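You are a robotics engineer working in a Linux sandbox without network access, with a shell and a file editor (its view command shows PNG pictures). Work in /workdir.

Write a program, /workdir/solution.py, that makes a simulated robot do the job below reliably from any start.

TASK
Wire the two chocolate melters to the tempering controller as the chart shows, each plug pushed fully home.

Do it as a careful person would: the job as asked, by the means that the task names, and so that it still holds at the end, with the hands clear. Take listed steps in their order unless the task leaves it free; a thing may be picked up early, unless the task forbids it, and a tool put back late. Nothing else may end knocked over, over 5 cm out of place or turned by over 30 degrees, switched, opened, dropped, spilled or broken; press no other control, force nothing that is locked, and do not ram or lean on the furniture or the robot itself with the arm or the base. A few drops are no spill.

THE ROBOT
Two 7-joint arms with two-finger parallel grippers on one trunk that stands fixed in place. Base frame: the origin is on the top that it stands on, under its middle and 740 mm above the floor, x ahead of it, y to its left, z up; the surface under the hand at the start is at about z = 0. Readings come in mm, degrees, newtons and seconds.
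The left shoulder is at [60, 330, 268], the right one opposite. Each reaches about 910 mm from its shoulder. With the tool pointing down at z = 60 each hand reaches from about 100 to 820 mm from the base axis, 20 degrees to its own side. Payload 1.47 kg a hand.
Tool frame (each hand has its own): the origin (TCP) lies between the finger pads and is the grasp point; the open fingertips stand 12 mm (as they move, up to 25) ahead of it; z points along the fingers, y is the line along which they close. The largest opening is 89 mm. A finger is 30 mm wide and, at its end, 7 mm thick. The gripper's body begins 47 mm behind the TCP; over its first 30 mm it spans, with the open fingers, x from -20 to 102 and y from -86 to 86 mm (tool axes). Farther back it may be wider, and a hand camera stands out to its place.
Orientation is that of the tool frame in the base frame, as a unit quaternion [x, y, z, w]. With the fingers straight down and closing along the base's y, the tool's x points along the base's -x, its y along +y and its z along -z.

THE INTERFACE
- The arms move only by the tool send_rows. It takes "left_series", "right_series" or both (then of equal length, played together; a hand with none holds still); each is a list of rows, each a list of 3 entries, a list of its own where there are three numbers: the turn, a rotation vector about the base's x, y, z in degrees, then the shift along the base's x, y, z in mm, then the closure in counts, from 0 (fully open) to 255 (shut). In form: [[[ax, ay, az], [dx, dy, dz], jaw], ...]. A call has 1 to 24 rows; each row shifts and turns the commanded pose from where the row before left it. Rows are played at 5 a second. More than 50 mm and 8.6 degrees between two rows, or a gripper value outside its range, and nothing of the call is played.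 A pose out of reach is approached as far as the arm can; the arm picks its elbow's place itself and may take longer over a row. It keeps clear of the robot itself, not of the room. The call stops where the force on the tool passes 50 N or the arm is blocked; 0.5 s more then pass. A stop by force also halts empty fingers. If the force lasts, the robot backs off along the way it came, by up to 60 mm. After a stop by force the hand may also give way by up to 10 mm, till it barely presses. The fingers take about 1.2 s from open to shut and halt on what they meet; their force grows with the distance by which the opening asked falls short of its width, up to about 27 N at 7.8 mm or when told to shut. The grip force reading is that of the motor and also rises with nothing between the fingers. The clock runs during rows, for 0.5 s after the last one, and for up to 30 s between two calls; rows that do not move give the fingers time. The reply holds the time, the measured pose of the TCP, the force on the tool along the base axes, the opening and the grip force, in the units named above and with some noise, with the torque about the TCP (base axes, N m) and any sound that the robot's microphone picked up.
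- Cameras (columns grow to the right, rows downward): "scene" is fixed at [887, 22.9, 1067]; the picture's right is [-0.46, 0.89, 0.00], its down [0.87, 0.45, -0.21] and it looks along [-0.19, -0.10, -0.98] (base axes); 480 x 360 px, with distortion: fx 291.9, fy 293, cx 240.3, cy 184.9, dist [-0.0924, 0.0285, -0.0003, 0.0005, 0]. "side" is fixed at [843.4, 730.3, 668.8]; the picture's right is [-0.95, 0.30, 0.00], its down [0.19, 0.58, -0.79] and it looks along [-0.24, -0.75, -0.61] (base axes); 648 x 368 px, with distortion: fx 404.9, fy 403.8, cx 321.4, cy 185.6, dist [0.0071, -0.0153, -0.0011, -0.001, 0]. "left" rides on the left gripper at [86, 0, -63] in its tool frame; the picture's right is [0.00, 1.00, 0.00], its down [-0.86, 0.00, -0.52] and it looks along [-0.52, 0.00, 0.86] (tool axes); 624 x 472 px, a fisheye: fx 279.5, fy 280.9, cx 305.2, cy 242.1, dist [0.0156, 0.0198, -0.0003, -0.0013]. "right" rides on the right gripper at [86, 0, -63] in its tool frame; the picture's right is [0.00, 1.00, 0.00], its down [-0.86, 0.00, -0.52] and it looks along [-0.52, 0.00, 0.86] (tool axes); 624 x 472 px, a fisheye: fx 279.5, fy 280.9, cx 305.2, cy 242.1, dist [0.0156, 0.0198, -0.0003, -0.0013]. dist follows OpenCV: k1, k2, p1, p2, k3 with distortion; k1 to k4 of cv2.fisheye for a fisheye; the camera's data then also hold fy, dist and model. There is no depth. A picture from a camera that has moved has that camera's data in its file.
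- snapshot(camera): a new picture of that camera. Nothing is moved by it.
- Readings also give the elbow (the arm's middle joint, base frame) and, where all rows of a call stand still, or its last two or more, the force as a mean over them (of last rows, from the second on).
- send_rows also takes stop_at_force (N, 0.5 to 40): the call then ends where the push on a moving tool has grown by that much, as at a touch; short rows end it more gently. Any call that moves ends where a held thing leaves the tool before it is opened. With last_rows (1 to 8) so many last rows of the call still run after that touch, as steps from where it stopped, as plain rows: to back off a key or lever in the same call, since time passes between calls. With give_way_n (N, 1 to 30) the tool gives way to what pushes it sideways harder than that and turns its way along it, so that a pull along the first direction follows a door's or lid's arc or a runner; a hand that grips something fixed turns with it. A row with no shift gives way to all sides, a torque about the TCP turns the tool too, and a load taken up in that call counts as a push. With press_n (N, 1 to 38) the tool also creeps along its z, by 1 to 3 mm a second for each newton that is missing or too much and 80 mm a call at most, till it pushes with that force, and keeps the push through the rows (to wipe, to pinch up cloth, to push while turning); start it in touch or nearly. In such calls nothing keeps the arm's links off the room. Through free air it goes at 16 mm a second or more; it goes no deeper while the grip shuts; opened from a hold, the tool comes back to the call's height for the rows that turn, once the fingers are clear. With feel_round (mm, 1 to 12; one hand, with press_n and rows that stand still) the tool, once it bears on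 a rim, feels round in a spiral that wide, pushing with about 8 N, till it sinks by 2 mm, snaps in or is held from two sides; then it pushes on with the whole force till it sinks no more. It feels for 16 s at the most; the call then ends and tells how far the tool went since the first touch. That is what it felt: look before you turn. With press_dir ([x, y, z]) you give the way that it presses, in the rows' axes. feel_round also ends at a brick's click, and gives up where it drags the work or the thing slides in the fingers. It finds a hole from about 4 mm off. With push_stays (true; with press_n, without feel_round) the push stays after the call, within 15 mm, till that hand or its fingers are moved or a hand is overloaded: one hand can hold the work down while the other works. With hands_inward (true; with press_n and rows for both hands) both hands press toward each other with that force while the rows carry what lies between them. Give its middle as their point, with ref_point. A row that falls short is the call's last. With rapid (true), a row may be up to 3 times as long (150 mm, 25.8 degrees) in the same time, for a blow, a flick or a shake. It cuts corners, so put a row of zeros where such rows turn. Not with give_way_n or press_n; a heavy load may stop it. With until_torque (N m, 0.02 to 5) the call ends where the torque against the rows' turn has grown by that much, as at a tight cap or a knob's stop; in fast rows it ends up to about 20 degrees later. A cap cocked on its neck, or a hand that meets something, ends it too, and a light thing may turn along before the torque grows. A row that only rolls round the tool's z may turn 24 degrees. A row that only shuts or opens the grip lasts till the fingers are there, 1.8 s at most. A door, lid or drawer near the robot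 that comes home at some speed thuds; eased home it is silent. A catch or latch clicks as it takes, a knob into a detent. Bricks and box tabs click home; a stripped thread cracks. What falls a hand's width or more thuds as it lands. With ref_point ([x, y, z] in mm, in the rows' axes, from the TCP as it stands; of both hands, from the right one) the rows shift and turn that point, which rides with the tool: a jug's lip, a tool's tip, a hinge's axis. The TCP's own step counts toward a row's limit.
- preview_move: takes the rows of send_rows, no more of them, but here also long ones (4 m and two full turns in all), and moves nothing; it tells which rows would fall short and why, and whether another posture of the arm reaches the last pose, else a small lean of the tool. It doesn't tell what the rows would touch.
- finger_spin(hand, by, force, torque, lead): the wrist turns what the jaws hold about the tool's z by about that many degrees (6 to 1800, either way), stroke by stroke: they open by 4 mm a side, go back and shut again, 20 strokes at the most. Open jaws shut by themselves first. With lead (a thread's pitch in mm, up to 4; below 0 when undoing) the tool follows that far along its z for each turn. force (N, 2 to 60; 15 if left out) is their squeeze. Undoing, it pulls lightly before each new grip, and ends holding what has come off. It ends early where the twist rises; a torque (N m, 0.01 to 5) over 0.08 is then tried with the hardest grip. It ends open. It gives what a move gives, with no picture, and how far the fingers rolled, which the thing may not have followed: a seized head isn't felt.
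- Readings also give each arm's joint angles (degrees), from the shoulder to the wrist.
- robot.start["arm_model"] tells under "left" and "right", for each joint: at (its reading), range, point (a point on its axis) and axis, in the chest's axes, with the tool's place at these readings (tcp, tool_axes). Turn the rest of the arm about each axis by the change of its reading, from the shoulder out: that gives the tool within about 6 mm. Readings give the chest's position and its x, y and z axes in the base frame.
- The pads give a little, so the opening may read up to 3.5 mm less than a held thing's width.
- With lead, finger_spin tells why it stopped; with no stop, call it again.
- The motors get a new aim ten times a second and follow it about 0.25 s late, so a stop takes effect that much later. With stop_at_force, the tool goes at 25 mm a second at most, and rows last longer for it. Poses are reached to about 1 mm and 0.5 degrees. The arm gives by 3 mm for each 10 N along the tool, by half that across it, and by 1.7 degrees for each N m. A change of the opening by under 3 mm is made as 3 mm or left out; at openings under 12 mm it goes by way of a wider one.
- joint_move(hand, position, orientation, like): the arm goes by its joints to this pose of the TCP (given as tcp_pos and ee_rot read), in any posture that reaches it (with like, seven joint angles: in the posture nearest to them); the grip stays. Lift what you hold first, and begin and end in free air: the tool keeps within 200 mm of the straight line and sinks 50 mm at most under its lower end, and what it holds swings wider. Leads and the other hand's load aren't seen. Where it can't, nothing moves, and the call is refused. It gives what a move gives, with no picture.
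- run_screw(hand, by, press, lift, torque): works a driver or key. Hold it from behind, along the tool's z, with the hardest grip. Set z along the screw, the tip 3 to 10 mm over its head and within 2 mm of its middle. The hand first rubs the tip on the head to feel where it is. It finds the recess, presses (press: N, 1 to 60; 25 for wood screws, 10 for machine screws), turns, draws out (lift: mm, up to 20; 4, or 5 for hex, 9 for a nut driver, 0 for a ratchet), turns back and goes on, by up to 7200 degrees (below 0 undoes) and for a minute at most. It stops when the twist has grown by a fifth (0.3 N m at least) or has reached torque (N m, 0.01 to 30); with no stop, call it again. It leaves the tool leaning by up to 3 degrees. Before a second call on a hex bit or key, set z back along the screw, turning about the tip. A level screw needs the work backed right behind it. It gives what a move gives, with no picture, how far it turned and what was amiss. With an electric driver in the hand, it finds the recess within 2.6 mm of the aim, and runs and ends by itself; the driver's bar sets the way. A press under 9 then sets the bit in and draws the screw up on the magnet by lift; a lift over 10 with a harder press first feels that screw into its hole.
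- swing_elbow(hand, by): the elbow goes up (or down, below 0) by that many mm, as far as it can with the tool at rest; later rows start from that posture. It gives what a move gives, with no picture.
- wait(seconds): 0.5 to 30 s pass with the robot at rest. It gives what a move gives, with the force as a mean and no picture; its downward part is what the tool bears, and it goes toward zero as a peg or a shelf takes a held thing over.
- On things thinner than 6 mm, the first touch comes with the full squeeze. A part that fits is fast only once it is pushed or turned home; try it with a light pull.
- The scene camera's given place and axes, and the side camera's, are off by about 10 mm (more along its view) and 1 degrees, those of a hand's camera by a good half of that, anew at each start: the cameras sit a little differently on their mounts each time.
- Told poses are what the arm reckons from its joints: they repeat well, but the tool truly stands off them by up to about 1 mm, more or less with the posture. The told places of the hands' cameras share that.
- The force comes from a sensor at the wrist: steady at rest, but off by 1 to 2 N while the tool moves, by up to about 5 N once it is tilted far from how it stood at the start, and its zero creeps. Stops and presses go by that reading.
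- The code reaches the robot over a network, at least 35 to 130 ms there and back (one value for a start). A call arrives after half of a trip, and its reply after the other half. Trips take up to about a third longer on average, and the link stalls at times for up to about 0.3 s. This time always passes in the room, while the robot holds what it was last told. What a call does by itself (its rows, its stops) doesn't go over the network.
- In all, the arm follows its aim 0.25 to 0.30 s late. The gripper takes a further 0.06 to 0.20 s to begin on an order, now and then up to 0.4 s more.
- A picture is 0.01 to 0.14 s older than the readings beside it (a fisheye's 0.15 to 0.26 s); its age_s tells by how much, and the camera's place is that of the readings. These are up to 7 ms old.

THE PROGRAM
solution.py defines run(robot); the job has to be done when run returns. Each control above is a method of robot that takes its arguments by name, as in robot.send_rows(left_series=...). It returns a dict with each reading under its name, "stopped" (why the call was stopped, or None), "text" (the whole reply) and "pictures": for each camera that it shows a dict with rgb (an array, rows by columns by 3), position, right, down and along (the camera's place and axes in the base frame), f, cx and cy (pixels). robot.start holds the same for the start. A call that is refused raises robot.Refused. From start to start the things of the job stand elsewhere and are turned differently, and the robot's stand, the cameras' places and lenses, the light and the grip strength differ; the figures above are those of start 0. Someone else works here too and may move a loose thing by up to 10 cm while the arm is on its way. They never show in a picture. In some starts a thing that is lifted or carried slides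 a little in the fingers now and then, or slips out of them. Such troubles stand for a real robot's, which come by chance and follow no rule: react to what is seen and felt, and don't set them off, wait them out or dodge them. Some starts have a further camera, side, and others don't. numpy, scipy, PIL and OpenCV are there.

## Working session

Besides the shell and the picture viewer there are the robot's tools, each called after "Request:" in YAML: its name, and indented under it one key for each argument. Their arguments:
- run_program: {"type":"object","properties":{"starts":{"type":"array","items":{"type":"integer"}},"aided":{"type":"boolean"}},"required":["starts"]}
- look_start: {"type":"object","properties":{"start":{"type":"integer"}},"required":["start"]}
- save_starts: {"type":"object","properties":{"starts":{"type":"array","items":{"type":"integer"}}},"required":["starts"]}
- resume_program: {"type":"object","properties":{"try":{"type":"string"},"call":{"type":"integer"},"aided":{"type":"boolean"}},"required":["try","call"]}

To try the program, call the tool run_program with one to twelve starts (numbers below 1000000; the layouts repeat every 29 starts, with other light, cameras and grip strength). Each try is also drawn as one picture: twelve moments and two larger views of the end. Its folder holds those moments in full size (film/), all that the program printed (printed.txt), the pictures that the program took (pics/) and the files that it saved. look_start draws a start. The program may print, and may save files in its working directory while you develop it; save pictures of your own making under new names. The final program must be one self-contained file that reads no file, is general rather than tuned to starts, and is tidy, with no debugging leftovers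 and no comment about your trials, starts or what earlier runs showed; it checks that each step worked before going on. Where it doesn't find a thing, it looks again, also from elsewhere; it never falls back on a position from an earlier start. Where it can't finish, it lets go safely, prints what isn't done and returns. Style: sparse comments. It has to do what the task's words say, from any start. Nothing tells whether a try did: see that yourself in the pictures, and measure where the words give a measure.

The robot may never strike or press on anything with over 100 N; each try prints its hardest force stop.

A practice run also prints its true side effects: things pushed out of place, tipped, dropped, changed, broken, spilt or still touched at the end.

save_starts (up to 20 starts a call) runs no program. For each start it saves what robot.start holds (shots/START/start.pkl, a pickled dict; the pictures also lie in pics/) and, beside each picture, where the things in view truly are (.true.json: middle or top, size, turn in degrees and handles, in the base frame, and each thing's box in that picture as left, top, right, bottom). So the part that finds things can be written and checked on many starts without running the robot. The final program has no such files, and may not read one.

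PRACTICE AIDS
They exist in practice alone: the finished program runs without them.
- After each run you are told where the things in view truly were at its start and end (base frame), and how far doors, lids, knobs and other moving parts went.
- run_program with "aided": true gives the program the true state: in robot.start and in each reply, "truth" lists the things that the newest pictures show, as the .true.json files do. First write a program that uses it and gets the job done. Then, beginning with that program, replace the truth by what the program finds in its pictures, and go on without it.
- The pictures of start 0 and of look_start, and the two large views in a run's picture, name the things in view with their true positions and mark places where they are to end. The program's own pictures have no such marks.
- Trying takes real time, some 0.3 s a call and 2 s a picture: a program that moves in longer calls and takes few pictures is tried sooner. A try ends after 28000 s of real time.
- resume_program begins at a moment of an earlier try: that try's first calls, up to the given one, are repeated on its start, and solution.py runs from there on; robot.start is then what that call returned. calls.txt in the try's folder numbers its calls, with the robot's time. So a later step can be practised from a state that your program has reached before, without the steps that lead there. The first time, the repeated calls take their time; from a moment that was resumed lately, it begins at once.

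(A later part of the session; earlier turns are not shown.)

```bash
cd /workdir; cat dev/dbg.py dev/env.py dev/plantest.py dev/top.py dev/shows.py dev/brief.sh dev/tr.sh; ls runs tmp | head -120
```

```text
import time, pickle, traceback
np.set_printoptions(precision=1, suppress=True, linewidth=220)
def print(*a):
    open("debug.txt", "a").write(" ".join(map(str, a)) + "\n")
DBG = dict(T=[], t0=time.time(), calls=0, log=[])
def debug(*a):
    s = " ".join("%.2f" % x if isinstance(x, (float, np.floating)) else str(x) for x in a)
    print(s)
def debug_call(link, name, k):
    r = link.state; DBG["calls"] += 1
    h = "left" if "left_series" in k or k.get("hand") == "left" else "right"
    extra = [l for l in r["text"].split("\n") if l.startswith("heard") or "leant" in l or "short" in l]
    if name == "wait": return
    open("trace.txt", "a").write("%d %s %s t%.0f %s F%s w%s q%s %s %s %s\n" % (DBG["calls"], name, h, r["time_s"], r[h + "_tcp_pos"], r[h + "_wrist_force"], r[h + "_width"], np.round(r[h + "_joint angles"]), {a: b for a, b in k.items() if a in ("stop_at_force", "press_n", "feel_round")}, (r["stopped"] or "")[:110], extra))
    if any("leant" in l or "thud" in l for l in extra) or r["stopped"] and "as was asked" not in r["stopped"] and "sank" not in r["stopped"]: print("  !!", name, h, r["time_s"], r["stopped"], extra)
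def debug_start(job):
    robot = job.link.robot; snap = robot.snapshot
    class R:
        def __getattr__(s, n): return getattr(robot, n)
        def snapshot(s, **k):
            r = snap(**k); DBG["calls"] += 1
            t = r.get("truth")
            if t is not None: DBG["T"] = DBG["T"][-1:] + [t["things"] if isinstance(t, dict) else t]
            p = dict(r["pictures"][k["camera"]]); p["rgb"] = cv2.imencode(".png", p["rgb"])[1]
            DBG["log"].append(dict(call=DBG["calls"], side=k["camera"], pic=p, truth=t, mount=[h.mount for h in job.hands if h.side == k["camera"]][0], boxes=dict(job.scene.boxes), entered=set(job.scene.entered)))
            return r
    job.link.robot = R()
def true_err(plug):
    best = None
    for T in DBG["T"]:
        for t in T:
            if t["name"] == plug.colour + " plug":
                d = np.array(t["centre"]) - plug.at({"red": 14.5, "yellow": 12}[plug.colour])
                if best is None or np.linalg.norm(d) < np.linalg.norm(best[:3]): best = np.r_[d, (t["yaw"] - 90 - plug.pose[2] + 90) % 180 - 90]
    return "" if best is None else "err %s" % best.round()
def debug_survey(scene):
    print("survey call", DBG["calls"], "views", len(scene.views), "home", len(scene.home), "entered", len(scene.entered), "real %.0f" % (time.time() - DBG["t0"]), "cpu %.0f" % time.process_time())
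    print("   ", " | ".join("%s%d %s" % (s[0][0], s[1], p.pose.round() if p else None) + (" BAD" + true_err(p) if p and DBG["T"] and np.abs(np.array(true_err(p)[5:-1].split() or [0], float)).max() > 5 else "") for s, p in scene.plugs.items()))
def debug_hover(scene, plug, seen):
    print("  hover", seen.pose, "q%.2f" % seen.quality, "moved", (seen.pose - plug.pose), true_err(seen))
def debug_end(job):
    print("END home", len(job.scene.home), "tries", sum(job.tries.values()), "calls", DBG["calls"], "t", job.link.state["time_s"], "real %.0f" % (time.time() - DBG["t0"]))
    import builtins; builtins.print("END home", len(job.scene.home), "tries", sum(job.tries.values()), "real %.0f" % (time.time() - DBG["t0"]))
    pickle.dump(dict(log=DBG["log"]), open("log.pkl", "wb"))
import sys; sys.path.insert(0,'/workdir/dev')
from data import *
import layouts as L, time, os
for _n in ('head','geo','arm','view','see'):
    if os.path.exists(f'/workdir/src/{_n}.py'): exec(open(f'/workdir/src/{_n}.py').read())
np.set_printoptions(precision=1,suppress=True,linewidth=200)
def Rz(y): return turn([0,0,np.radians(y)])
def yawof(t): return t['yaw']%180-90
def one(T,k): return [t for t in T if k in t['name']][0]
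def true_rings(T):
    out=[]
    for key,offs,dep,cols in(('brown',(13,65),80,'ry'),('controller',(-78,-26,26,78),70,'rryy'),('cream',(-65,-13),80,'ry')):
        t=one(T,key)
        out+=[(np.array([*t['centre'][:2],0.])+Rz(yawof(t))@[dep,o,45],yawof(t),{'r':'red','y':'yellow'}[c]) for o,c in zip(offs,cols)]
    return out
def true_boxes(T): return {k:np.array([*one(T,w)['centre'][:2],yawof(one(T,w))],float) for k,w in(('controller','controller'),('dark melter','brown'),('white melter','cream'))}
def true_plugs(T):
    out=[]
    for t in T:
        if 'plug' in t['name']:
            c=t['name'].split()[0]; y=yawof(t); out.append((c,np.r_[(np.array(t['centre'])-heading(y)*{'red':14.5,'yellow':12}[c])[:2],y]))
    return out
import sys; sys.path.insert(0,'/workdir/dev')
exec(open('/workdir/dev/env.py').read()); exec(open('/workdir/solution.py').read())
debug=lambda *a:None
class Fake:
    Refused=KeyError
def setup(n):
    T=L.things(n); r=Fake(); r.start=L.start(n); j=Job(r); sc=j.scene
    if n in (20,21): T=load(f'011_start{n}')['T']
    sc.boxes=true_boxes(T); j.room.set_boxes(sc.boxes); c=one(T,'chart'); j.room.set_chart(np.array([*c['centre'][:2],yawof(c)]),0)
    sc.leads=[(('dark melter',0),('controller',0)),(('white melter',0),('controller',1)),(('dark melter',1),('controller',2)),(('white melter',1),('controller',3))]
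    return j,T
if __name__=='__main__':
  coloured=lambda views,p:np.zeros(p.shape[:-1],bool)
  for n in map(int,sys.argv[1:]):
    j,T=setup(n); sc=j.scene; line=[]; t0=time.time()
    for col in PLUGS:
        P=sorted([Plug(c,q,PLUGS[c]['radius']) for c,q in true_plugs(T) if c==col],key=lambda p:p.pose[1])
        S=[s for l in sc.leads if socket_colour(l[0])==col for s in sorted(l,key=lambda s:sc.seat(s).pose[1])]
        for p,s in zip(P,S):
            t1=time.time(); pl=Planner(sc,s); plan=pl.plan(p)
            line.append('NONE%s'%p.pose.round() if plan is None else plan.grip.hand.side[0]+'%d'%plan.gap+(('' if (plan.grip.back,plan.grip.lean,plan.grip.roll)==(23,3,0) else '(b%d l%d r%d)'%(plan.grip.back,plan.grip.lean,plan.grip.roll)) if plan.spot is None else '[%d,%d:l%d s%d->%s %.0fs]'%(*p.pose[:2],plan.grip.lean,plan.grip.skew,plan.spot.pose.round().astype(int),time.time()-t1)))
    print(n,' '.join(line),'%.0fs'%(time.time()-t0),flush=True)
import sys,pickle; sys.path.insert(0,'/workdir/dev')
exec(open('/workdir/dev/env.py').read())
def entries(run):
    log=pickle.load(open(f'/workdir/runs/{run}/log.pkl','rb'))['log']
    for e in log:
        t=e['truth']; e['T']=(t['things'] if isinstance(t,dict) else t) or []
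    return log
def view_of(e):
    p=dict(e['pic']); p['rgb']=cv2.imdecode(p['rgb'],1); return View(p,e['mount'])
def top(views,x0=480,x1=900,y0=-520,y1=480,res=1.0,z=4):
    cells=grid(np.arange(x0,x1,res),np.arange(y0,y1,res),[z])[:,:,0]
    d=np.array([np.linalg.norm(cells-v.pos,axis=-1)+1e3*~v.sees_past_fingers(cells)+1e3*~v.sees(cells) for v in views]).argmin(0)
    im=np.zeros(cells.shape)
    for k,v in enumerate(views): im[d==k]=v.colours(cells[d==k])
    return np.ascontiguousarray(im[...,::-1].clip(0,255).astype(np.uint8))
if __name__=='__main__':
    ims=[]
    for a in sys.argv[2:]:
        run,calls=a.split(':'); log=entries(run)
        vs=[view_of(min(log,key=lambda e:abs(e['call']-int(c)))) for c in calls.split(',')]
        im=top(vs,res=1.4); cv2.putText(im,a[9:],(4,290),0,0.5,(0,255,0),1); ims.append(im)
    cols=int(sys.argv[1])
    while len(ims)%cols: ims.append(ims[0]*0)
    cv2.imwrite('/workdir/tmp/m.png',np.vstack([np.hstack(ims[k:k+cols]) for k in range(0,len(ims),cols)]))
import sys,pickle,cv2,numpy as np
# usage: shows.py run | shows.py cols scale crop run:call,call run:call
def L(run): return pickle.load(open(f'/workdir/runs/{run}/log.pkl','rb'))['log']
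if len(sys.argv)==2: print(' '.join('%d%s'%(e['call'],e['side'][0]) for e in L(sys.argv[1]))); sys.exit()
cols=int(sys.argv[1]); scale=float(sys.argv[2]); crop=[int(v) for v in sys.argv[3].split(',')] if ',' in sys.argv[3] else None
ims=[]
for a in sys.argv[4:]:
  run,calls=a.split(':'); log=L(run)
  for c in map(int,calls.split(',')):
    e=min(log,key=lambda e:abs(e['call']-c)); im=cv2.imdecode(e['pic']['rgb'],1)[...,::-1].copy()
    if crop: im=im[crop[1]:crop[3],crop[0]:crop[2]]
    im=cv2.resize(im,None,fx=scale,fy=scale,interpolation=cv2.INTER_CUBIC)
    cv2.putText(im,'%s %d %s'%(run[9:],e['call'],e['side']),(4,16),0,0.5,(0,255,0),1); ims.append(im)
while len(ims)%cols: ims.append(ims[0]*0)
cv2.imwrite('/workdir/tmp/m.png',np.vstack([np.hstack(ims[k:k+cols]) for k in range(0,len(ims),cols)]))
grep -v -E "^   way|  sorted|^calibrated|^ \[|^chart|  clutter 0|  hold |  touch|  felt|  hover|^survey" /workdir/runs/$1/debug.txt | sed -e 's/the commanded pose.*//' -e 's/(the readings.*//' -e 's/  */ /g' | cut -c1-${2:-190}
awk -v a=$2 -v b=$3 '{t=substr($4,2)+0} t>=a && t<=b' /workdir/runs/$1/trace.txt | sed -e 's/q\[[^]]*\]//' -e 's/the commanded pose.*//' -e 's/(the readings.*//' -e 's/send_rows/sr/' -e 's/joint_move/jm/' -e 's/{}  \[\]//' -e 's/stop_at_force/saf/' -e 's/the force on the tool //' -e 's/ by as much as was asked//' -e 's/\([0-9]\)\.[0-9]\([],]\)\(.*F\)/\1\2\3/' -e 's/, / /g' | cut -c1-150; echo
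runs:
003_start0
004_start0
005_start0
006_start0
007_start0
008_start0
009_start0
010_start0
011_start20
011_start21
011_start24
011_start25
011_start28
011_start3
012_start24
013_start0
014_start0
015_start30
015_start34
015_start35
015_start36
015_start37
015_start38
015_start39
015_start40
016_start37
017_start37

tmp:
a.py
b.py
c.py
c2.py
cal.py
exp1.py
h1.txt
h2.txt
holds.py
m.png
m2.png
mounts.pkl
p0.txt
p1.txt
probe_sol.py
ring.py
t.py
```

View /workdir/start0/pics/000_scene.png

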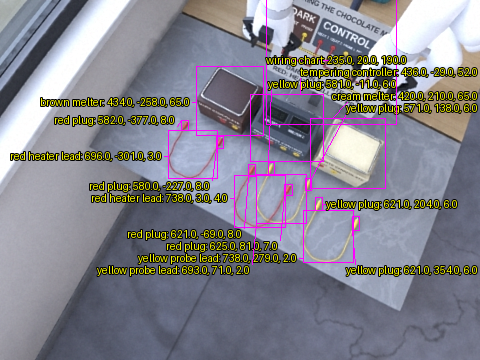

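View /workdir/start0/pics/000_side.png

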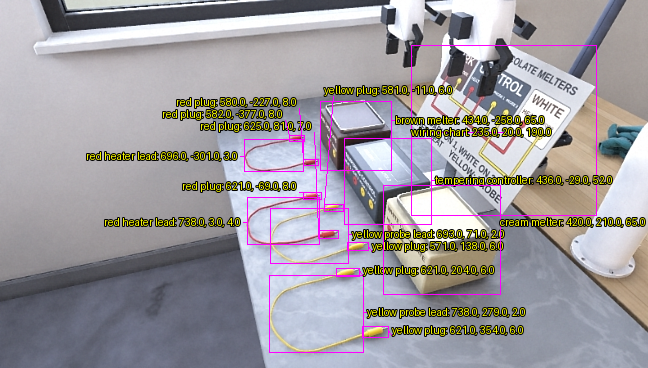

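```bash
cd /workdir; ls runs/015_start36 runs/015_start36/film; for r in 36 37 39; do echo "--- $r"; bash dev/brief.sh 015_start$r 150 | head -60; done; python3 dev/shows.py 015_start36
```

```text
runs/015_start36:
calls.txt
debug.txt
film
film.png
log.pkl
pics
printed.txt
solution.py
trace.txt

runs/015_start36/film:
00_0s.png
01_39s.png
02_62s.png
03_103s.png
04_158s.png
05_231s.png
06_292s.png
07_430s.png
08_606s.png
09_795s.png
10_891s.png
11_1028s.png
--- 36
 d0 [ 612. -438. 28.] | c0 [ 547. -303. 26.] | w0 [653. -58. -22.] | c1 [ 596. -197. -20.] | d1 [622. 1. 20.] | c2 [586. 144. 19.] | w1 [677. 378. -35
== ('controller', 3) 75.10
 grip left 23 3 0 [595.7 253.2 -30. ] None
 clutter 1
 pushed True 21.26 -4.49 [21.2 1.8 1.7]
 box moved controller [441.2 -14.4 2.5] [439.6 -15.3 3.6]
 d0 [ 612. -438. 28.] | c0 [ 547. -303. 27.] | w0 [653. -58. -23.] | c1 [ 597. -197. -21.] | d1 [622. 0. 20.] | c2 [583. 135. -52.] | w1 [682. 383. -6
== ('white melter', 1) 183.80
 grip left 23 10 0 [681.7 382.6 -66.9] None
 clutter 3
 pushed True 17.26 -3.08 [16.8 -4. 1.8]
 d0 [ 612. -438. 28.] | c0 [ 547. -302. 25.] | w0 [653. -58. -22.] | c1 [ 597. -197. -21.] | d1 [622. 1. 19.] | c2 [577. 134. -38.]
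== ('controller', 0) 280.30
 grip right 23 10 0 [ 546.5 -302.4 25.2] None
 pushed True 16.42 -0.70 [16.4 0.9 1.9]
 d0 [ 622. -408. 65.] | w0 [653. -58. -22.] | c1 [ 597. -197. -21.] | d1 [622. 0. 19.] | c2 [577. 134. -39.]
== ('dark melter', 0) 400.00
 grip right 23 10 0 [ 622.5 -408.5 65.1] None
 pushed True 11.34 -0.87 [11.3 1. 1.3]
 w0 [653. -58. -23.] | c1 [ 596. -197. -21.] | d1 [622. 0. 19.] | c2 [577. 133. -39.]
== ('white melter', 0) 493.80
 grip left 14 -18 0 [653.3 -58.4 -22.7] [585.3 180.3 -11.5]
 w0 [578. 181. -22.] | c1 [ 640. -177. 66.] | d1 [622. 1. 18.] | c2 [577. 134. -39.]
== ('dark melter', 1) 549.50
 grip left 14 -8 0 [622. 0.7 18.4] [562. -66.6 3.9]
 w0 [579. 181. -31.] | c1 [ 637. -175. 56.] | d1 [559. -67. 12.] | c2 [577. 134. -41.]
== ('dark melter', 1) 589.50
 grip right 23 3 0 [558.8 -67.5 12.4] None
 pushed True 19.61 -1.71 [19.6 0.8 1.9]
 !! send_rows right 663.4 stopped in row 1 (right hand): the force on the tool passed its limit at 50 N 
 w0 [579. 181. -36.] | c1 [ 636. -174. 56.] | c2 [582. 116. -53.]
== ('controller', 2) 678.10
 grip left 23 -8 0 [581.9 116.2 -53.1] None
 clutter 3
 pushed False 24.94 -9.26 [24.6 6.2 7.3]
 box moved controller [439.6 -15.3 3.6] [432.4 -12.8 6.2]
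 w0 [578. 182. -40.] | c1 [ 636. -175. 56.]
== ('white melter', 0) 790.20
 grip left 23 10 0 [577.8 182. -39.8] None
 !! send_rows left 814.7 stopped in row 7 (left hand): the held thing left the tool; 
white melter, socket 1: the left hand did not get to [607. 158. 107.]: stopped in row 7 (left hand): the held thing left the tool; 
 w0 [564. 149. -17.] | c1 [ 636. -174. 54.]
== ('white melter', 0) 825.40
 grip left 23 10 0 [563.5 148.8 -16.7] None
 pushed True 19.36 -3.14 [18.8 -4.7 2.8]
 box moved white melter [441.6 225.9 -11.5] [439.7 226.1 -12. ]
 c1 [ 638. -174. 57.]
== ('controller', 1) 928.90
 grip right 23 3 0 [ 637.7 -174.1 56.9] None
 pushed True 20.01 -0.83 [19.6 4.9 4.3]
 box moved controller [432.4 -12.8 6.2] [431.2 -14.8 5.7]
 
END home 8 tries 11 calls 587 t 1028.4 real 3343
--- 37
 d0 [ 632. -381. 0.] | c0 [ 634. -230. -1.] | w0 [689. -7. -9.] | c1 [ 665. -156. -10.] | d1 [ 715. -103. 34.] | c2 [657. 58. 32.] | w1 [626. 347. 5.]
== ('controller', 3) 76.20
 grip left 14 3 0 [640.7 198.3 6.4] [620.6 -21. -0.2]
 d0 [ 632. -381. 0.] | c0 [ 634. -231. -1.] | w0 [689. -8. -9.] | c1 [ 665. -157. -8.] | d1 [ 714. -103. 34.] | c2 [657. 58. 32.] | w1 [633. 347. -64.
== ('controller', 3) 127.00
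 grip right 23 3 0 [620.1 -24.3 3.5] None
 pushed True 17.60 -7.60 [17.6 -0.3 2.1]
 !! joint_move left 221.4 stopped (right hand): the force on the tool passed its limit at 50 N 
 no look: the left arm was stopped: stopped (right hand): the force on the tool passed its limit at 50 N 
 box moved controller [480.4 -74.5 -0.2] [479. -74.5 0.2]
 d0 [ 633. -380. -0.] | c0 [ 634. -230. -0.] | w0 [689. -5. -11.] | c1 [ 665. -156. -8.] | d1 [ 713. -103. 34.] | c2 [657. 57. 32.] | w1 [634. 349. -6
== ('white melter', 1) 248.80
 grip left 23 3 0 [633.9 349.1 -63.8] None
 pushed True 11.37 0.05 [11.3 -1.7 0.8]
 d0 [ 632. -380. 0.] | c0 [ 634. -230. -0.] | w0 [688. -6. -10.] | c1 [ 665. -156. -8.] | d1 [ 714. -103. 33.] | c2 [657. 58. 32.]
== ('controller', 0) 345.00
 grip right 23 10 0 [ 634.2 -230.3 -0.4] None
 pushed True 14.70 0.04 [14.7 0.2 1.5]
 d0 [ 632. -385. 30.] | w0 [689. -6. -11.] | c1 [ 665. -157. -7.] | d1 [ 714. -103. 33.] | c2 [657. 58. 32.]
== ('dark melter', 0) 442.90
 grip right 23 10 0 [ 632.3 -384.7 30. ] None
 pushed True 13.30 0.31 [13.3 0.6 2.6]
 w0 [688. -7. -10.] | c1 [ 665. -156. -8.] | d1 [ 714. -103. 34.] | c2 [657. 58. 32.]
== ('dark melter', 1) 539.80
 grip right 14 -8 0 [ 714.4 -103.2 34.2] [ 626.8 -225.6 5.1]
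 w0 [689. -8. -11.] | c1 [ 665. -156. -9.] | d1 [ 621. -229. 12.] | c2 [653. 71. -30.]
== ('dark melter', 1) 580.00
 grip right 23 10 0 [ 621.3 -228.8 11.6] None
 pushed True 14.19 -0.15 [14.1 1.6 1.6]
 w0 [688. -8. -10.] | c1 [ 665. -156. -9.] | c2 [654. 73. -35.]
== ('controller', 2) 662.90
 grip left 23 3 0 [654.3 73.2 -35.1] None
 pushed True 16.30 -1.57 [16.3 -1.3 0.8]
 w0 [689. -7. -10.] | c1 [ 665. -156. -9.]
== ('white melter', 0) 760.30
 grip left 14 -8 0 [688.9 -6.7 -10.2] [641. 84.4 -2.8]
 clutter 5
 grip left 4 -8 0 [688.4 -6.9 -10.7] [641. 84.4 -2.8]
 w0 [636. 85. -6.] | c1 [ 663. -164. 25.]
== ('white melter', 0) 810.60
 grip left 23 3 0 [636.3 85.1 -5.6] None
 pushed True 15.45 0.50 [15.4 -1.4 -0.1]
 c1 [ 665. -166. 36.]
== ('controller', 1) 898.60
 grip right 23 3 0 [ 664.7 -165.9 36.4] None
 clutter 15
 pushed True 12.00 2.12 [12. 0.2 0.9]
 
END home 8 tries 11 calls 551 t 994.4 real 3058
--- 39
 d0 [ 661. -386. 12.] | c0 [ 633. -238. 10.] | w0 [602. -26. -2.] | c1 [ 599. -176. -1.] | d1 [654. 75. 23.] | c2 [596. 213. 22.] | w1 [620. 413. 8.] 
== ('dark melter', 1) 75.60
 grip right 14 -8 0 [653.7 74.7 23.1] [ 573. -120.3 1.3]
 d0 [ 661. -385. 11.] | c0 [ 633. -238. 10.] | w0 [602. -26. -2.] | c1 [ 598. -176. 0.] | d1 [ 570. -126. 21.] | c2 [597. 220. -50.] | w1 [620. 413. 9
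== ('dark melter', 1) 121.50
 grip right 23 10 0 [ 569.8 -126.3 21.4] None
 pushed True 14.92 -1.72 [14.9 1. 0.9]
 d0 [ 661. -385. 12.] | c0 [ 633. -238. 11.] | w0 [602. -26. -2.] | c1 [ 598. -176. -0.] | c2 [602. 219. -67.] | w1 [620. 414. 8.] | c3 [642. 265. 9.]
== ('controller', 2) 219.70
 grip left 23 3 0 [601.7 218.9 -66.9] None
 pushed True 16.87 -3.56 [16.8 1.6 2.8]
 d0 [ 661. -385. 11.] | c0 [ 633. -238. 11.] | w0 [602. -27. -2.] | c1 [ 598. -177. 0.] | w1 [620. 413. 9.] | c3 [642. 265. 9.]
== ('white melter', 0) 325.70
 grip right 14 3 0 [602. -26.5 -2.2] [558.8 22.4 -10.5]
 d0 [ 661. -386. 12.] | c0 [ 633. -238. 11.] | w0 [559. 21. -10.] | c1 [ 597. -178. 9.] | w1 [620. 413. 9.] | c3 [642. 265. 10.]
== ('white melter', 0) 374.60
 grip right 29 3 0 [559.4 21.1 -9.5] None
 clutter 8
 grip right 23 10 0 [559.8 20.4 -9.5] None
 pushed True 17.71 0.17 [17.6 -2.2 2.3]
 box moved white melter [453.5 277.8 -10.5] [452. 277. -11.4]
 d0 [ 661. -386. 12.] | c0 [ 633. -238. 11.] | c1 [ 589. -156. 62.] | w1 [620. 413. 8.] | c3 [643. 265. 9.]
== ('controller', 1) 485.90
 grip right 23 3 0 [ 589.1 -156.3 61.6] None
 clutter 1
 !! send_rows left 534.2 stopped in row 4 (left hand): the force on the tool passed its limit at 52 N 
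 pushed True 10.47 -0.83 [10.3 2.1 0.7]
 box moved controller [439.6 18.9 6.6] [437.9 18.8 5.9]
 d0 [ 661. -386. 12.] | c0 [ 633. -238. 11.] | w1 [620. 413. 9.] | c3 [643. 265. 9.]
== ('controller', 0) 579.60
 grip right 23 3 0 [ 632.6 -238.2 10.7] None
 pushed True 10.16 1.63 [10.1 1.1 0.4]
 no look: joint_move was refused: it found no way there; nothing moved
 d0 [ 666. -358. 72.] | w1 [620. 413. 8.] | c3 [642. 265. 9.]
== ('dark melter', 0) 698.60
 grip right 23 10 0 [ 666.2 -358.1 72.4] None
 pushed True 11.32 -1.92 [11.3 0.9 1.2]
 w1 [620. 414. 8.] | c3 [642. 265. 9.]
== ('controller', 3) 794.90
 grip left 14 3 0 [642.5 265.3 8.6] [574.1 63. 5.9]
 w1 [623. 418. -58.] | c3 [573. 62. 13.]
== ('controller', 3) 843.90
 grip right 23 3 0 [573.1 62.3 12.8] None
 clutter 1
controller, socket 4: the right hand did not get to [600. 69. 107.]: stopped in row 8 (right hand): the force on the tool changed by as much as was as
 w1 [624. 418. -58.] | c3 [576. 63. 23.]
== ('controller', 3) 879.80
 grip right 23 3 0 [575.9 62.9 22.7] None
 clutter 20
 grip right 4 -8 140 [576.2 63. 22.2] [596.5 41.2 -64.1]
 clutter 3
 box moved controller [437.9 18.8 5.9] [442. 18.1 3.9]
 w1 [635. 375. -80.] | c3 [588. 12. -21.]
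== ('white melter', 1) 936.00
 grip left 23 10 0 [634.8 374.9 -80.2] None
 clutter 1
 pushed True 11.02 -1.32 [10.8 -2.2 0.1]
 c3 [588. 12. -21.]
== ('controller', 3) 1024.00
 grip right 23 3 0 [588.1 12.3 -21.1] None
8l 14r 17l 22r 26l 29l 33l 38l 42r 45r 49r 52r 57l 60r 70l 118l 122r 129l 171l 176r 182r 229l 232r 239r 280l 283r 294l 307l 310r 316l 329l 332r 338r 384l 387r 393l 445l 449r 457l 468l 471r 477l 529l 533r 541r 584l 587r
```

```bash
cd /workdir; rm -f tmp/m.png; python3 dev/shows.py 015_start39; python3 dev/top.py 2 015_start36:57,60 015_start36:229,232 015_start36:384,387 015_start36:584,587; cat runs/015_start36/printed.txt | tail -30
```

```text
8l 14r 18l 21r 27l 30l 34l 37l 42r 45r 49r 52r 57l 60r 66r 79l 82r 91r 136l 139r 147l 193l 197r 205r 218l 221r 227r 233r 277l 280r 287r 321l 324r 332r 361r 364r 368l 371l 375r 378r 383l 392r 432l 435r 443l 456l 459r 466r 478l 481r 487r 496r 513l 517r 524l 562l 568r 574r 582l 585r 591r 646l 649r
END home 8 tries 11 real 3343
```

View /workdir/tmp/m.png

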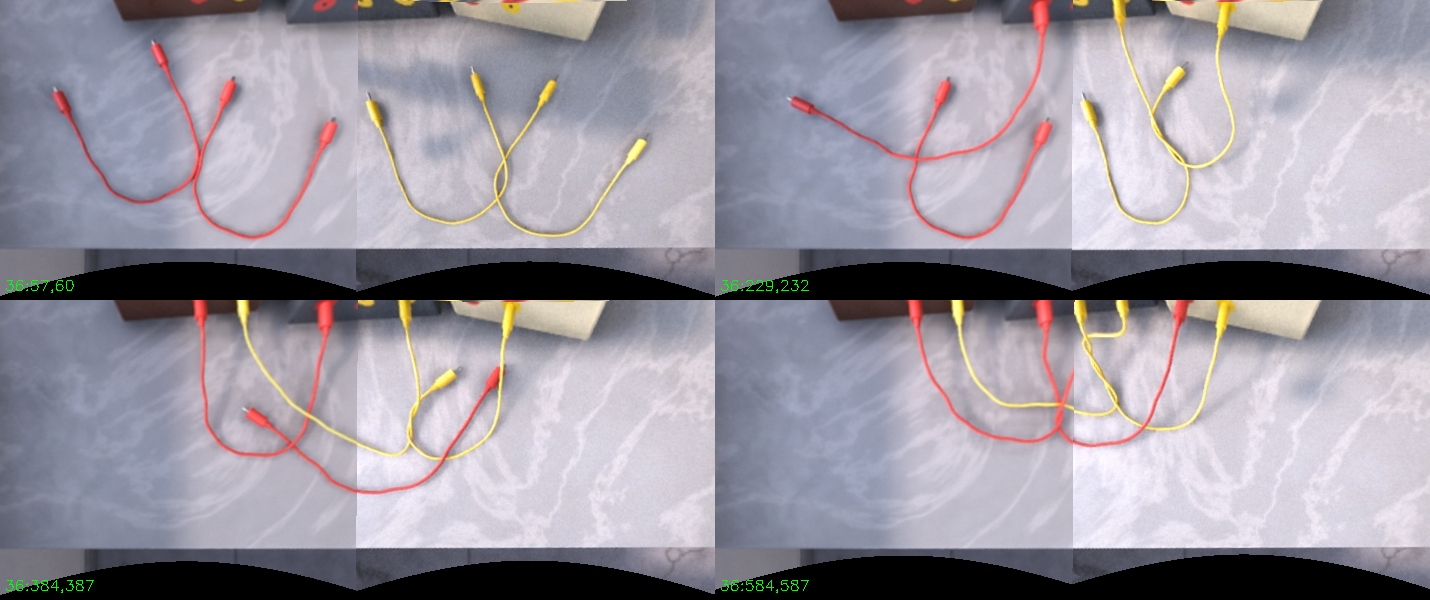

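View /workdir/runs/015_start36/film.png

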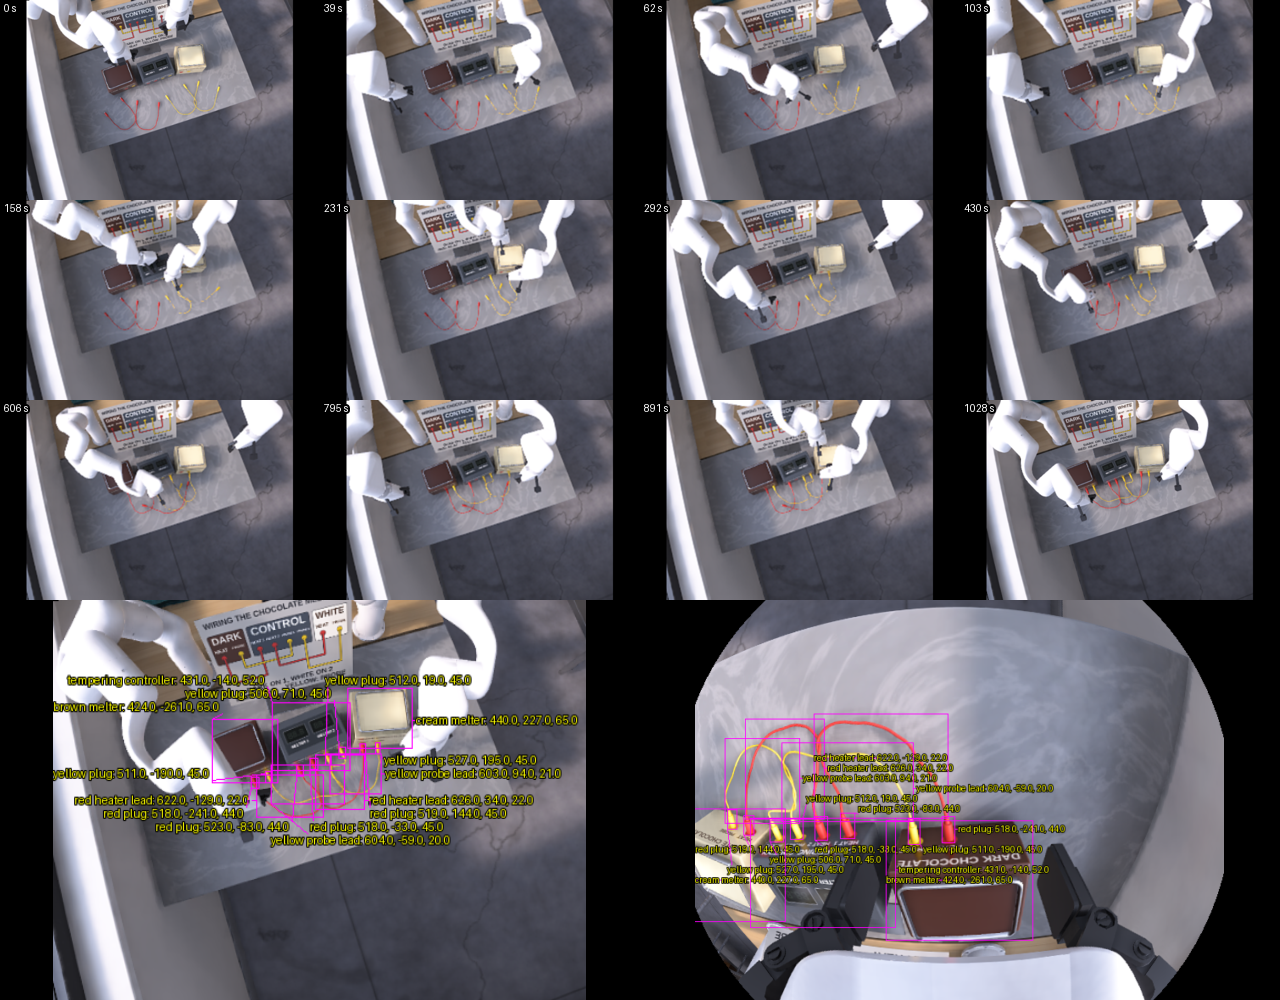

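```bash
cd /workdir; for r in 38 34 40; do echo "--- $r"; bash dev/brief.sh 015_start$r 130 | grep -v '^ [dcw][0-3] ' | head -52; python3 dev/shows.py 015_start$r | cut -c1-600; done
```

```text
--- 38
== ('controller', 0) 74.20
 grip right 23 3 0 [ 574.3 -134.7 8.2] None
 pushed True 9.18 1.40 [8.7 8.5 4.3]
== ('dark melter', 0) 164.00
 grip right 23 10 0 [ 599. -285.1 50.6] None
 pushed True 10.96 1.48 [10.7 3.6 1.5]
== ('controller', 3) 253.10
 grip left 23 3 0 [614.6 192.9 -11.6] None
 pushed True 12.30 -0.27 [12.3 0.3 1.6]
== ('white melter', 1) 335.40
 grip left 23 10 0 [645.4 342.1 -20.1] None
 pushed True 9.20 0.50 [ 9.2 -0.4 0.9]
== ('dark melter', 1) 417.80
 grip right 14 -8 0 [617.3 97.5 -4.2] [ 589.6 -136.1 4.7]
 clutter 27
== ('white melter', 0) 469.40
 grip right 23 10 0 [547.1 62.6 19.3] None
 pushed False 30.25 -5.33 [30.3 3.1 -0.7]
== ('controller', 1) 593.00
 grip right 23 3 0 [610.4 -76.4 68.2] None
 pushed True 17.45 -0.62 [17.3 3. 2.4]
== ('dark melter', 1) 704.50
 grip right 23 10 0 [ 589. -138.6 51.1] None
 clutter 16
 grip right 14 3 0 [ 588.3 -138.4 49.3] [585.7 -88.3 4.7]
 clutter 4
 box moved white melter [416.6 316.4 -0.8] [417.1 313. -2.5]
== ('dark melter', 0) 793.60
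 grip right 14 -8 0 [618. 31. 172.8] [ 589.9 -140.1 4.7]
dark melter, socket 1: the red plug is not where it was
 box moved controller [433.8 79.1 3.4] [485.2 76.4 5.7]
 box moved dark melter [ 441.4 -164.2 4.7] [ 581.6 -144.4 42. ]
== ('controller', 1) 879.10
controller, socket 2: the red plug cannot be reached
 box moved dark melter [ 581.6 -144.4 42. ] [ 582.8 -144.9 43.9]
== ('controller', 1) 934.40
 grip right 23 3 0 [610.1 33.4 50.9] None
controller, socket 2: the red plug is not where it was
== ('dark melter', 0) 996.00
dark melter, socket 1: the red plug cannot be reached
 box moved dark melter [ 582.8 -144.9 43.9] [ 580.6 -145.9 42.4]
 box moved dark melter [ 580.6 -145.9 42.4] [ 583.8 -146. 45. ]
== ('controller', 0) 1042.00
controller, socket 1: the red plug cannot be reached
== ('controller', 0) 1089.80
controller, socket 1: the red plug cannot be reached
== ('controller', 1) 1137.90
controller, socket 2: the red plug cannot be reached
== ('controller', 1) 1186.60
controller, socket 2: the red plug cannot be reached
== ('controller', 1) 1240.10
 grip right 23 3 0 [610.2 33.5 50.2] None
8l 14r 19l 22r 26l 29l 33l 36l 41r 44r 48r 51r 56l 59r 65r 99l 102r 108r 144l 147r 153l 194l 198r 204l 240l 245r 251r 265l 268r 274r 336l 339r 345r 389l 392r 395r 399l 407r 413r 428l 431r 434r 438l 442l 445r 448r 451l 460r 465l 471r 474r 478l 482l 485r 488r 491l 494l 497r 500r 503l 506l 509r 512r 515l 521r 526l 529r 532r 535l 538l 541r 544r 547l 550l 553r 556r 559l 562l 565r 568r 571l 574l 577r 580r 583l 586l 589r 592r 595l 598l 601r 604r 607l 610l 613r 616r 619l 622l 625r 628r 631l 634l 637r 640r 643l 646l 649r 652r 655l 658l 661r 664r 667l 673r 678l 681r 684r 687l 690l 693r 696r 699l 702l 70
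--- 34
== ('dark melter', 1) 77.90
 grip right 14 -8 0 [595.3 -15.7 10.7] [ 569.6 -193.7 9. ]
== ('dark melter', 1) 129.50
 grip right 23 10 0 [ 568.3 -200.7 37.8] None
 pushed True 11.35 -1.95 [11.1 2.5 1.5]
== ('controller', 2) 225.50
 grip left 23 3 0 [572.8 154.7 -32.2] None
 clutter 35
 grip left 4 18 0 [573. 154.5 -32.6] [582.3 48.1 4.7]
== ('controller', 2) 279.40
 grip right 14 -8 0 [588.5 49.9 -3.1] [ 580.1 -168.8 -65.3]
 clutter 2
== ('controller', 2) 340.40
 grip right 23 3 0 [ 565.9 -170.1 -32.2] None
 pushed True 15.70 -0.07 [15.6 1.9 2.1]
 !! send_rows right 429.4 stopped in row 1 (right hand): the force on the tool passed its limit at 50 N 
== ('white melter', 1) 456.40
 grip left 23 3 0 [662.5 157.8 -73.3] None
 pushed True 15.26 -0.93 [15.2 1.3 1.8]
== ('controller', 3) 547.50
 grip right 14 3 0 [613.2 -7.6 110.2] [569.9 -45.3 4.7]
 clutter 3
== ('controller', 3) 596.10
 grip right 23 3 0 [572. -52.3 34.4] None
 pushed True 13.20 -2.74 [13.1 1.7 1.9]
 !! send_rows right 676.9 stopped in row 1 (right hand): the force on the tool passed its limit at 50 N 
 box moved controller [448.9 -37.2 4.7] [447.5 -38.2 5.5]
== ('white melter', 0) 694.90
 grip left 14 -30 220 [ 575.9 -102.1 30.9] [651.7 159.7 4.6]
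 clutter 3
white melter, socket 1: the left hand did not get to [666. 161. 109.]: stopped in row 11 (left hand): the force on the tool change
 box moved controller [447.5 -38.2 5.5] [467. -25.1 9.6]
 box moved dark melter [ 431.4 -280.4 9. ] [ 433.7 -275.2 11.7]
== ('white melter', 0) 758.40
 grip left 14 -8 -20 [606.7 28. 9.4] [629.8 182. 4.6]
 clutter 25
 grip left 26 -8 -20 [606.6 28.2 10.7] [629.8 182. 4.6]
 clutter 4
white melter, socket 1: the left hand did not get to [656. 184. 101.]: stopped in row 4 (left hand): the force on the tool changed
== ('controller', 3) 868.50
 grip left 29 10 0 [665.1 254.6 42.8] None
controller, socket 4: the yellow plug is not where it was
== ('white melter', 1) 955.60
 grip left 23 3 0 [623.5 306.7 40.8] None
 !! send_rows left 976.2 stopped in row 1 (left hand): the force on the tool passed its limit at 58 N 
white melter, socket 2: the left hand did not get to [644. 324. 107.]: stopped in row 1 (left hand): the force on the tool passed 
== ('white melter', 1) 1044.70
 grip left 23 3 0 [638.9 298.6 57.8] None
 !! send_rows left 1069.4 stopped in row 1 (left hand): the arm was blocked (hand on something outside); 
white melter, socket 2: the left hand did not get to [653. 322. 107.]: stopped in row 1 (left hand): the arm was blocked (hand on 
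 box moved white melter [437.2 206.6 4.6] [431.2 277.2 28.3]
== ('white melter', 0) 1126.30
8l 14r 19l 22r 26l 29l 33l 36l 41r 44r 48r 53r 58l 61r 69r 82l 85r 93r 139l 142r 148l 154l 167l 170r 179r 192l 196r 204r 248l 251r 254r 257l 264l 306l 310r 318r 331l 334r 340r 391l 394r 401l 418l 421r 427l 433l 446l 449r 452r 455l 458l 461r 466r 469l 475l 480l 483r 486r 489l 492l 496r 500r 503l 512l 515r 518r 521l 524l 528r 532r 535l 544l 547r 550r 553l 556l 560r 564r 567l 576l 579r 582r 585l 588l 592r 596r 599l 605r 621l 624r 627r 630l 633l 637r 641r 644l 651r 669l 674r 677r 680l 683l 687r 691r 694l 700r 716l 719r 722r 725l 728l 732r 736r 739l 747r 755l 760r 763r 766l 769l 772r 775r 778l 784r
--- 40
== ('white melter', 0) 86.30
 grip right 23 3 0 [620.9 -38.6 -26.2] None
 pushed True 12.84 1.65 [12.8 1.3 3.4]
== ('controller', 1) 192.50
 grip right 23 10 0 [ 569. -154.4 48.4] None
 pushed True 14.79 2.37 [14.7 1.7 1.9]
== ('dark melter', 1) 281.70
 grip right 14 3 0 [597.7 66.8 12.4] [ 570. -195.4 -0. ]
== ('dark melter', 1) 331.10
 grip right 23 10 0 [ 568.4 -198. 17.1] None
 pushed True 11.20 1.04 [11.2 0.6 2.9]
== ('controller', 2) 416.90
 grip left 23 3 0 [599. 196.7 -66. ] None
 pushed True 20.42 -2.26 [20.4 1.1 2.3]
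== ('controller', 0) 519.60
 grip right 23 3 0 [ 736. -238.9 -35.7] None
 pushed True 0.87 2.40 [ 0.9 -0.3 -1.6]
== ('dark melter', 0) 605.00
 grip right 23 3 0 [ 645.1 -369.9 51.8] None
 pushed True 13.40 1.46 [13.4 -0.1 0.4]
== ('controller', 3) 693.50
 grip right 23 3 0 [618.9 7.3 49.3] None
 clutter 57
 grip right 14 3 0 [618.5 6.7 44.2] [576. 82.4 4.8]
 clutter 1
controller, socket 4: the right hand did not get to [590. 84. 97.]: stopped in row 7 (right hand): the force on the tool changed b
 box moved controller [445.1 -31.1 4.8] [458.5 -14.2 13.9]
 box moved dark melter [ 419.9 -259.3 -0. ] [ 425.1 -248.1 8.5]
 box moved controller [458.5 -14.2 13.9] [456.9 -16.6 15.4]
== ('dark melter', 1) 756.00
dark melter, socket 2: the yellow plug cannot be reached
== ('controller', 3) 779.00
 grip right 23 3 0 [554.7 63.4 -3.4] None
controller, socket 4: the yellow plug is not where it was
== ('controller', 3) 812.60
 grip right 23 3 0 [554.9 63.3 -2.5] None
controller, socket 4: the yellow plug is not where it was
== ('white melter', 1) 850.20
 grip left 23 3 0 [572.6 319.8 -36. ] None
 pushed True 16.34 -1.95 [16.3 1.4 1.7]
== ('controller', 3) 942.50
 grip right 23 3 0 [555.5 32. 8.2] None
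controller, socket 4: the yellow plug is not where it was
== ('controller', 3) 963.60
 grip right 23 3 0 [555.3 32.2 7.3] None
controller, socket 4: the yellow plug is not where it was
== ('controller', 3) 988.20
 grip right 23 3 0 [555.4 32.2 8.2] None
controller, socket 4: the yellow plug is not where it was
== ('dark melter', 1) 1009.70
dark melter, socket 2: the yellow plug cannot be reached
== ('dark melter', 1) 1020.20
8l 14r 19l 22r 26l 29l 33l 36l 41r 44r 48r 51r 56l 59r 62r 65l 74r 113l 116r 122r 165l 168r 175r 189l 192r 198r 240l 243r 250l 298l 301r 310r 340l 343r 349r 395l 398r 405r 411r 424l 427r 430r 433l 436l 439r 442r 445l 453r 458l 461r 464r 467l 475r 480l 483r 486r 489l 496l 538l 541r 547r 552l 555r 561r 566l 569r 575r 580l 583r 586l 589r 592l 595r 598l 601r 607r 612l 615r 621r 626l 629r 635r 640l 643r 646l 649r 652l 655r 658l 661r
```

```bash
cd /workdir; rm -f tmp/m.png; python3 dev/shows.py 3 0.8 - 015_start38:251,407,413,431 015_start40:405,411,427 015_start34:401,427; bash dev/tr.sh 015_start38 740 800
```

```text
420 sr right t740 [599 -87.3 27.9] F[-0.5 0.6 0.9] w12.3  {'saf': 4}  []
421 sr right t741 [599 -87.3 27.9] F[-0.4 0.7 0.7] w30.0  
422 sr right t743 [597 -90.7 182.4] F[-4.1 -2.8 -10.5] w29.3  
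423 sr right t746 [594 -94.9 174.7] F[-3.2 -3.8 -10.0] w86.5  
424 jm left t748 [554 458.5 401.9] F[-0.3 0.2 0.2] w88.7  
425 jm left t750 [588 413.0 376.1] F[0.4 0.2 -0.4] w88.7  
426 jm left t752 [629 318.4 254.3] F[0.3 -0.3 0.2] w88.7  
429 jm right t754 [618 -157.4 234.0] F[-9.8 5.2 -25.7] w86.1  
432 jm right t761 [623 -302.9 199.3] F[-6.0 19.6 -25.0] w88.7  
435 jm left t764 [615 214.1 384.4] F[0.7 0.0 -0.3] w88.7  
436 jm left t765 [633 149.7 219.9] F[0.4 0.3 -0.1] w88.7  
439 jm left t774 [645 318.6 355.5] F[0.4 -0.8 -0.7] w88.7  
440 jm left t776 [633 478.7 220.7] F[0.5 -0.4 -0.2] w88.7  
443 jm right t779 [635 -0.4 208.7] F[0.8 -8.2 -13.6] w84.7  
446 jm right t789 [614 -100.9 190.2] F[-1.2 0.5 -0.3] w88.3  
449 jm left t793 [613 260.3 190.0] F[0.7 -0.5 -0.4] w88.7  
```

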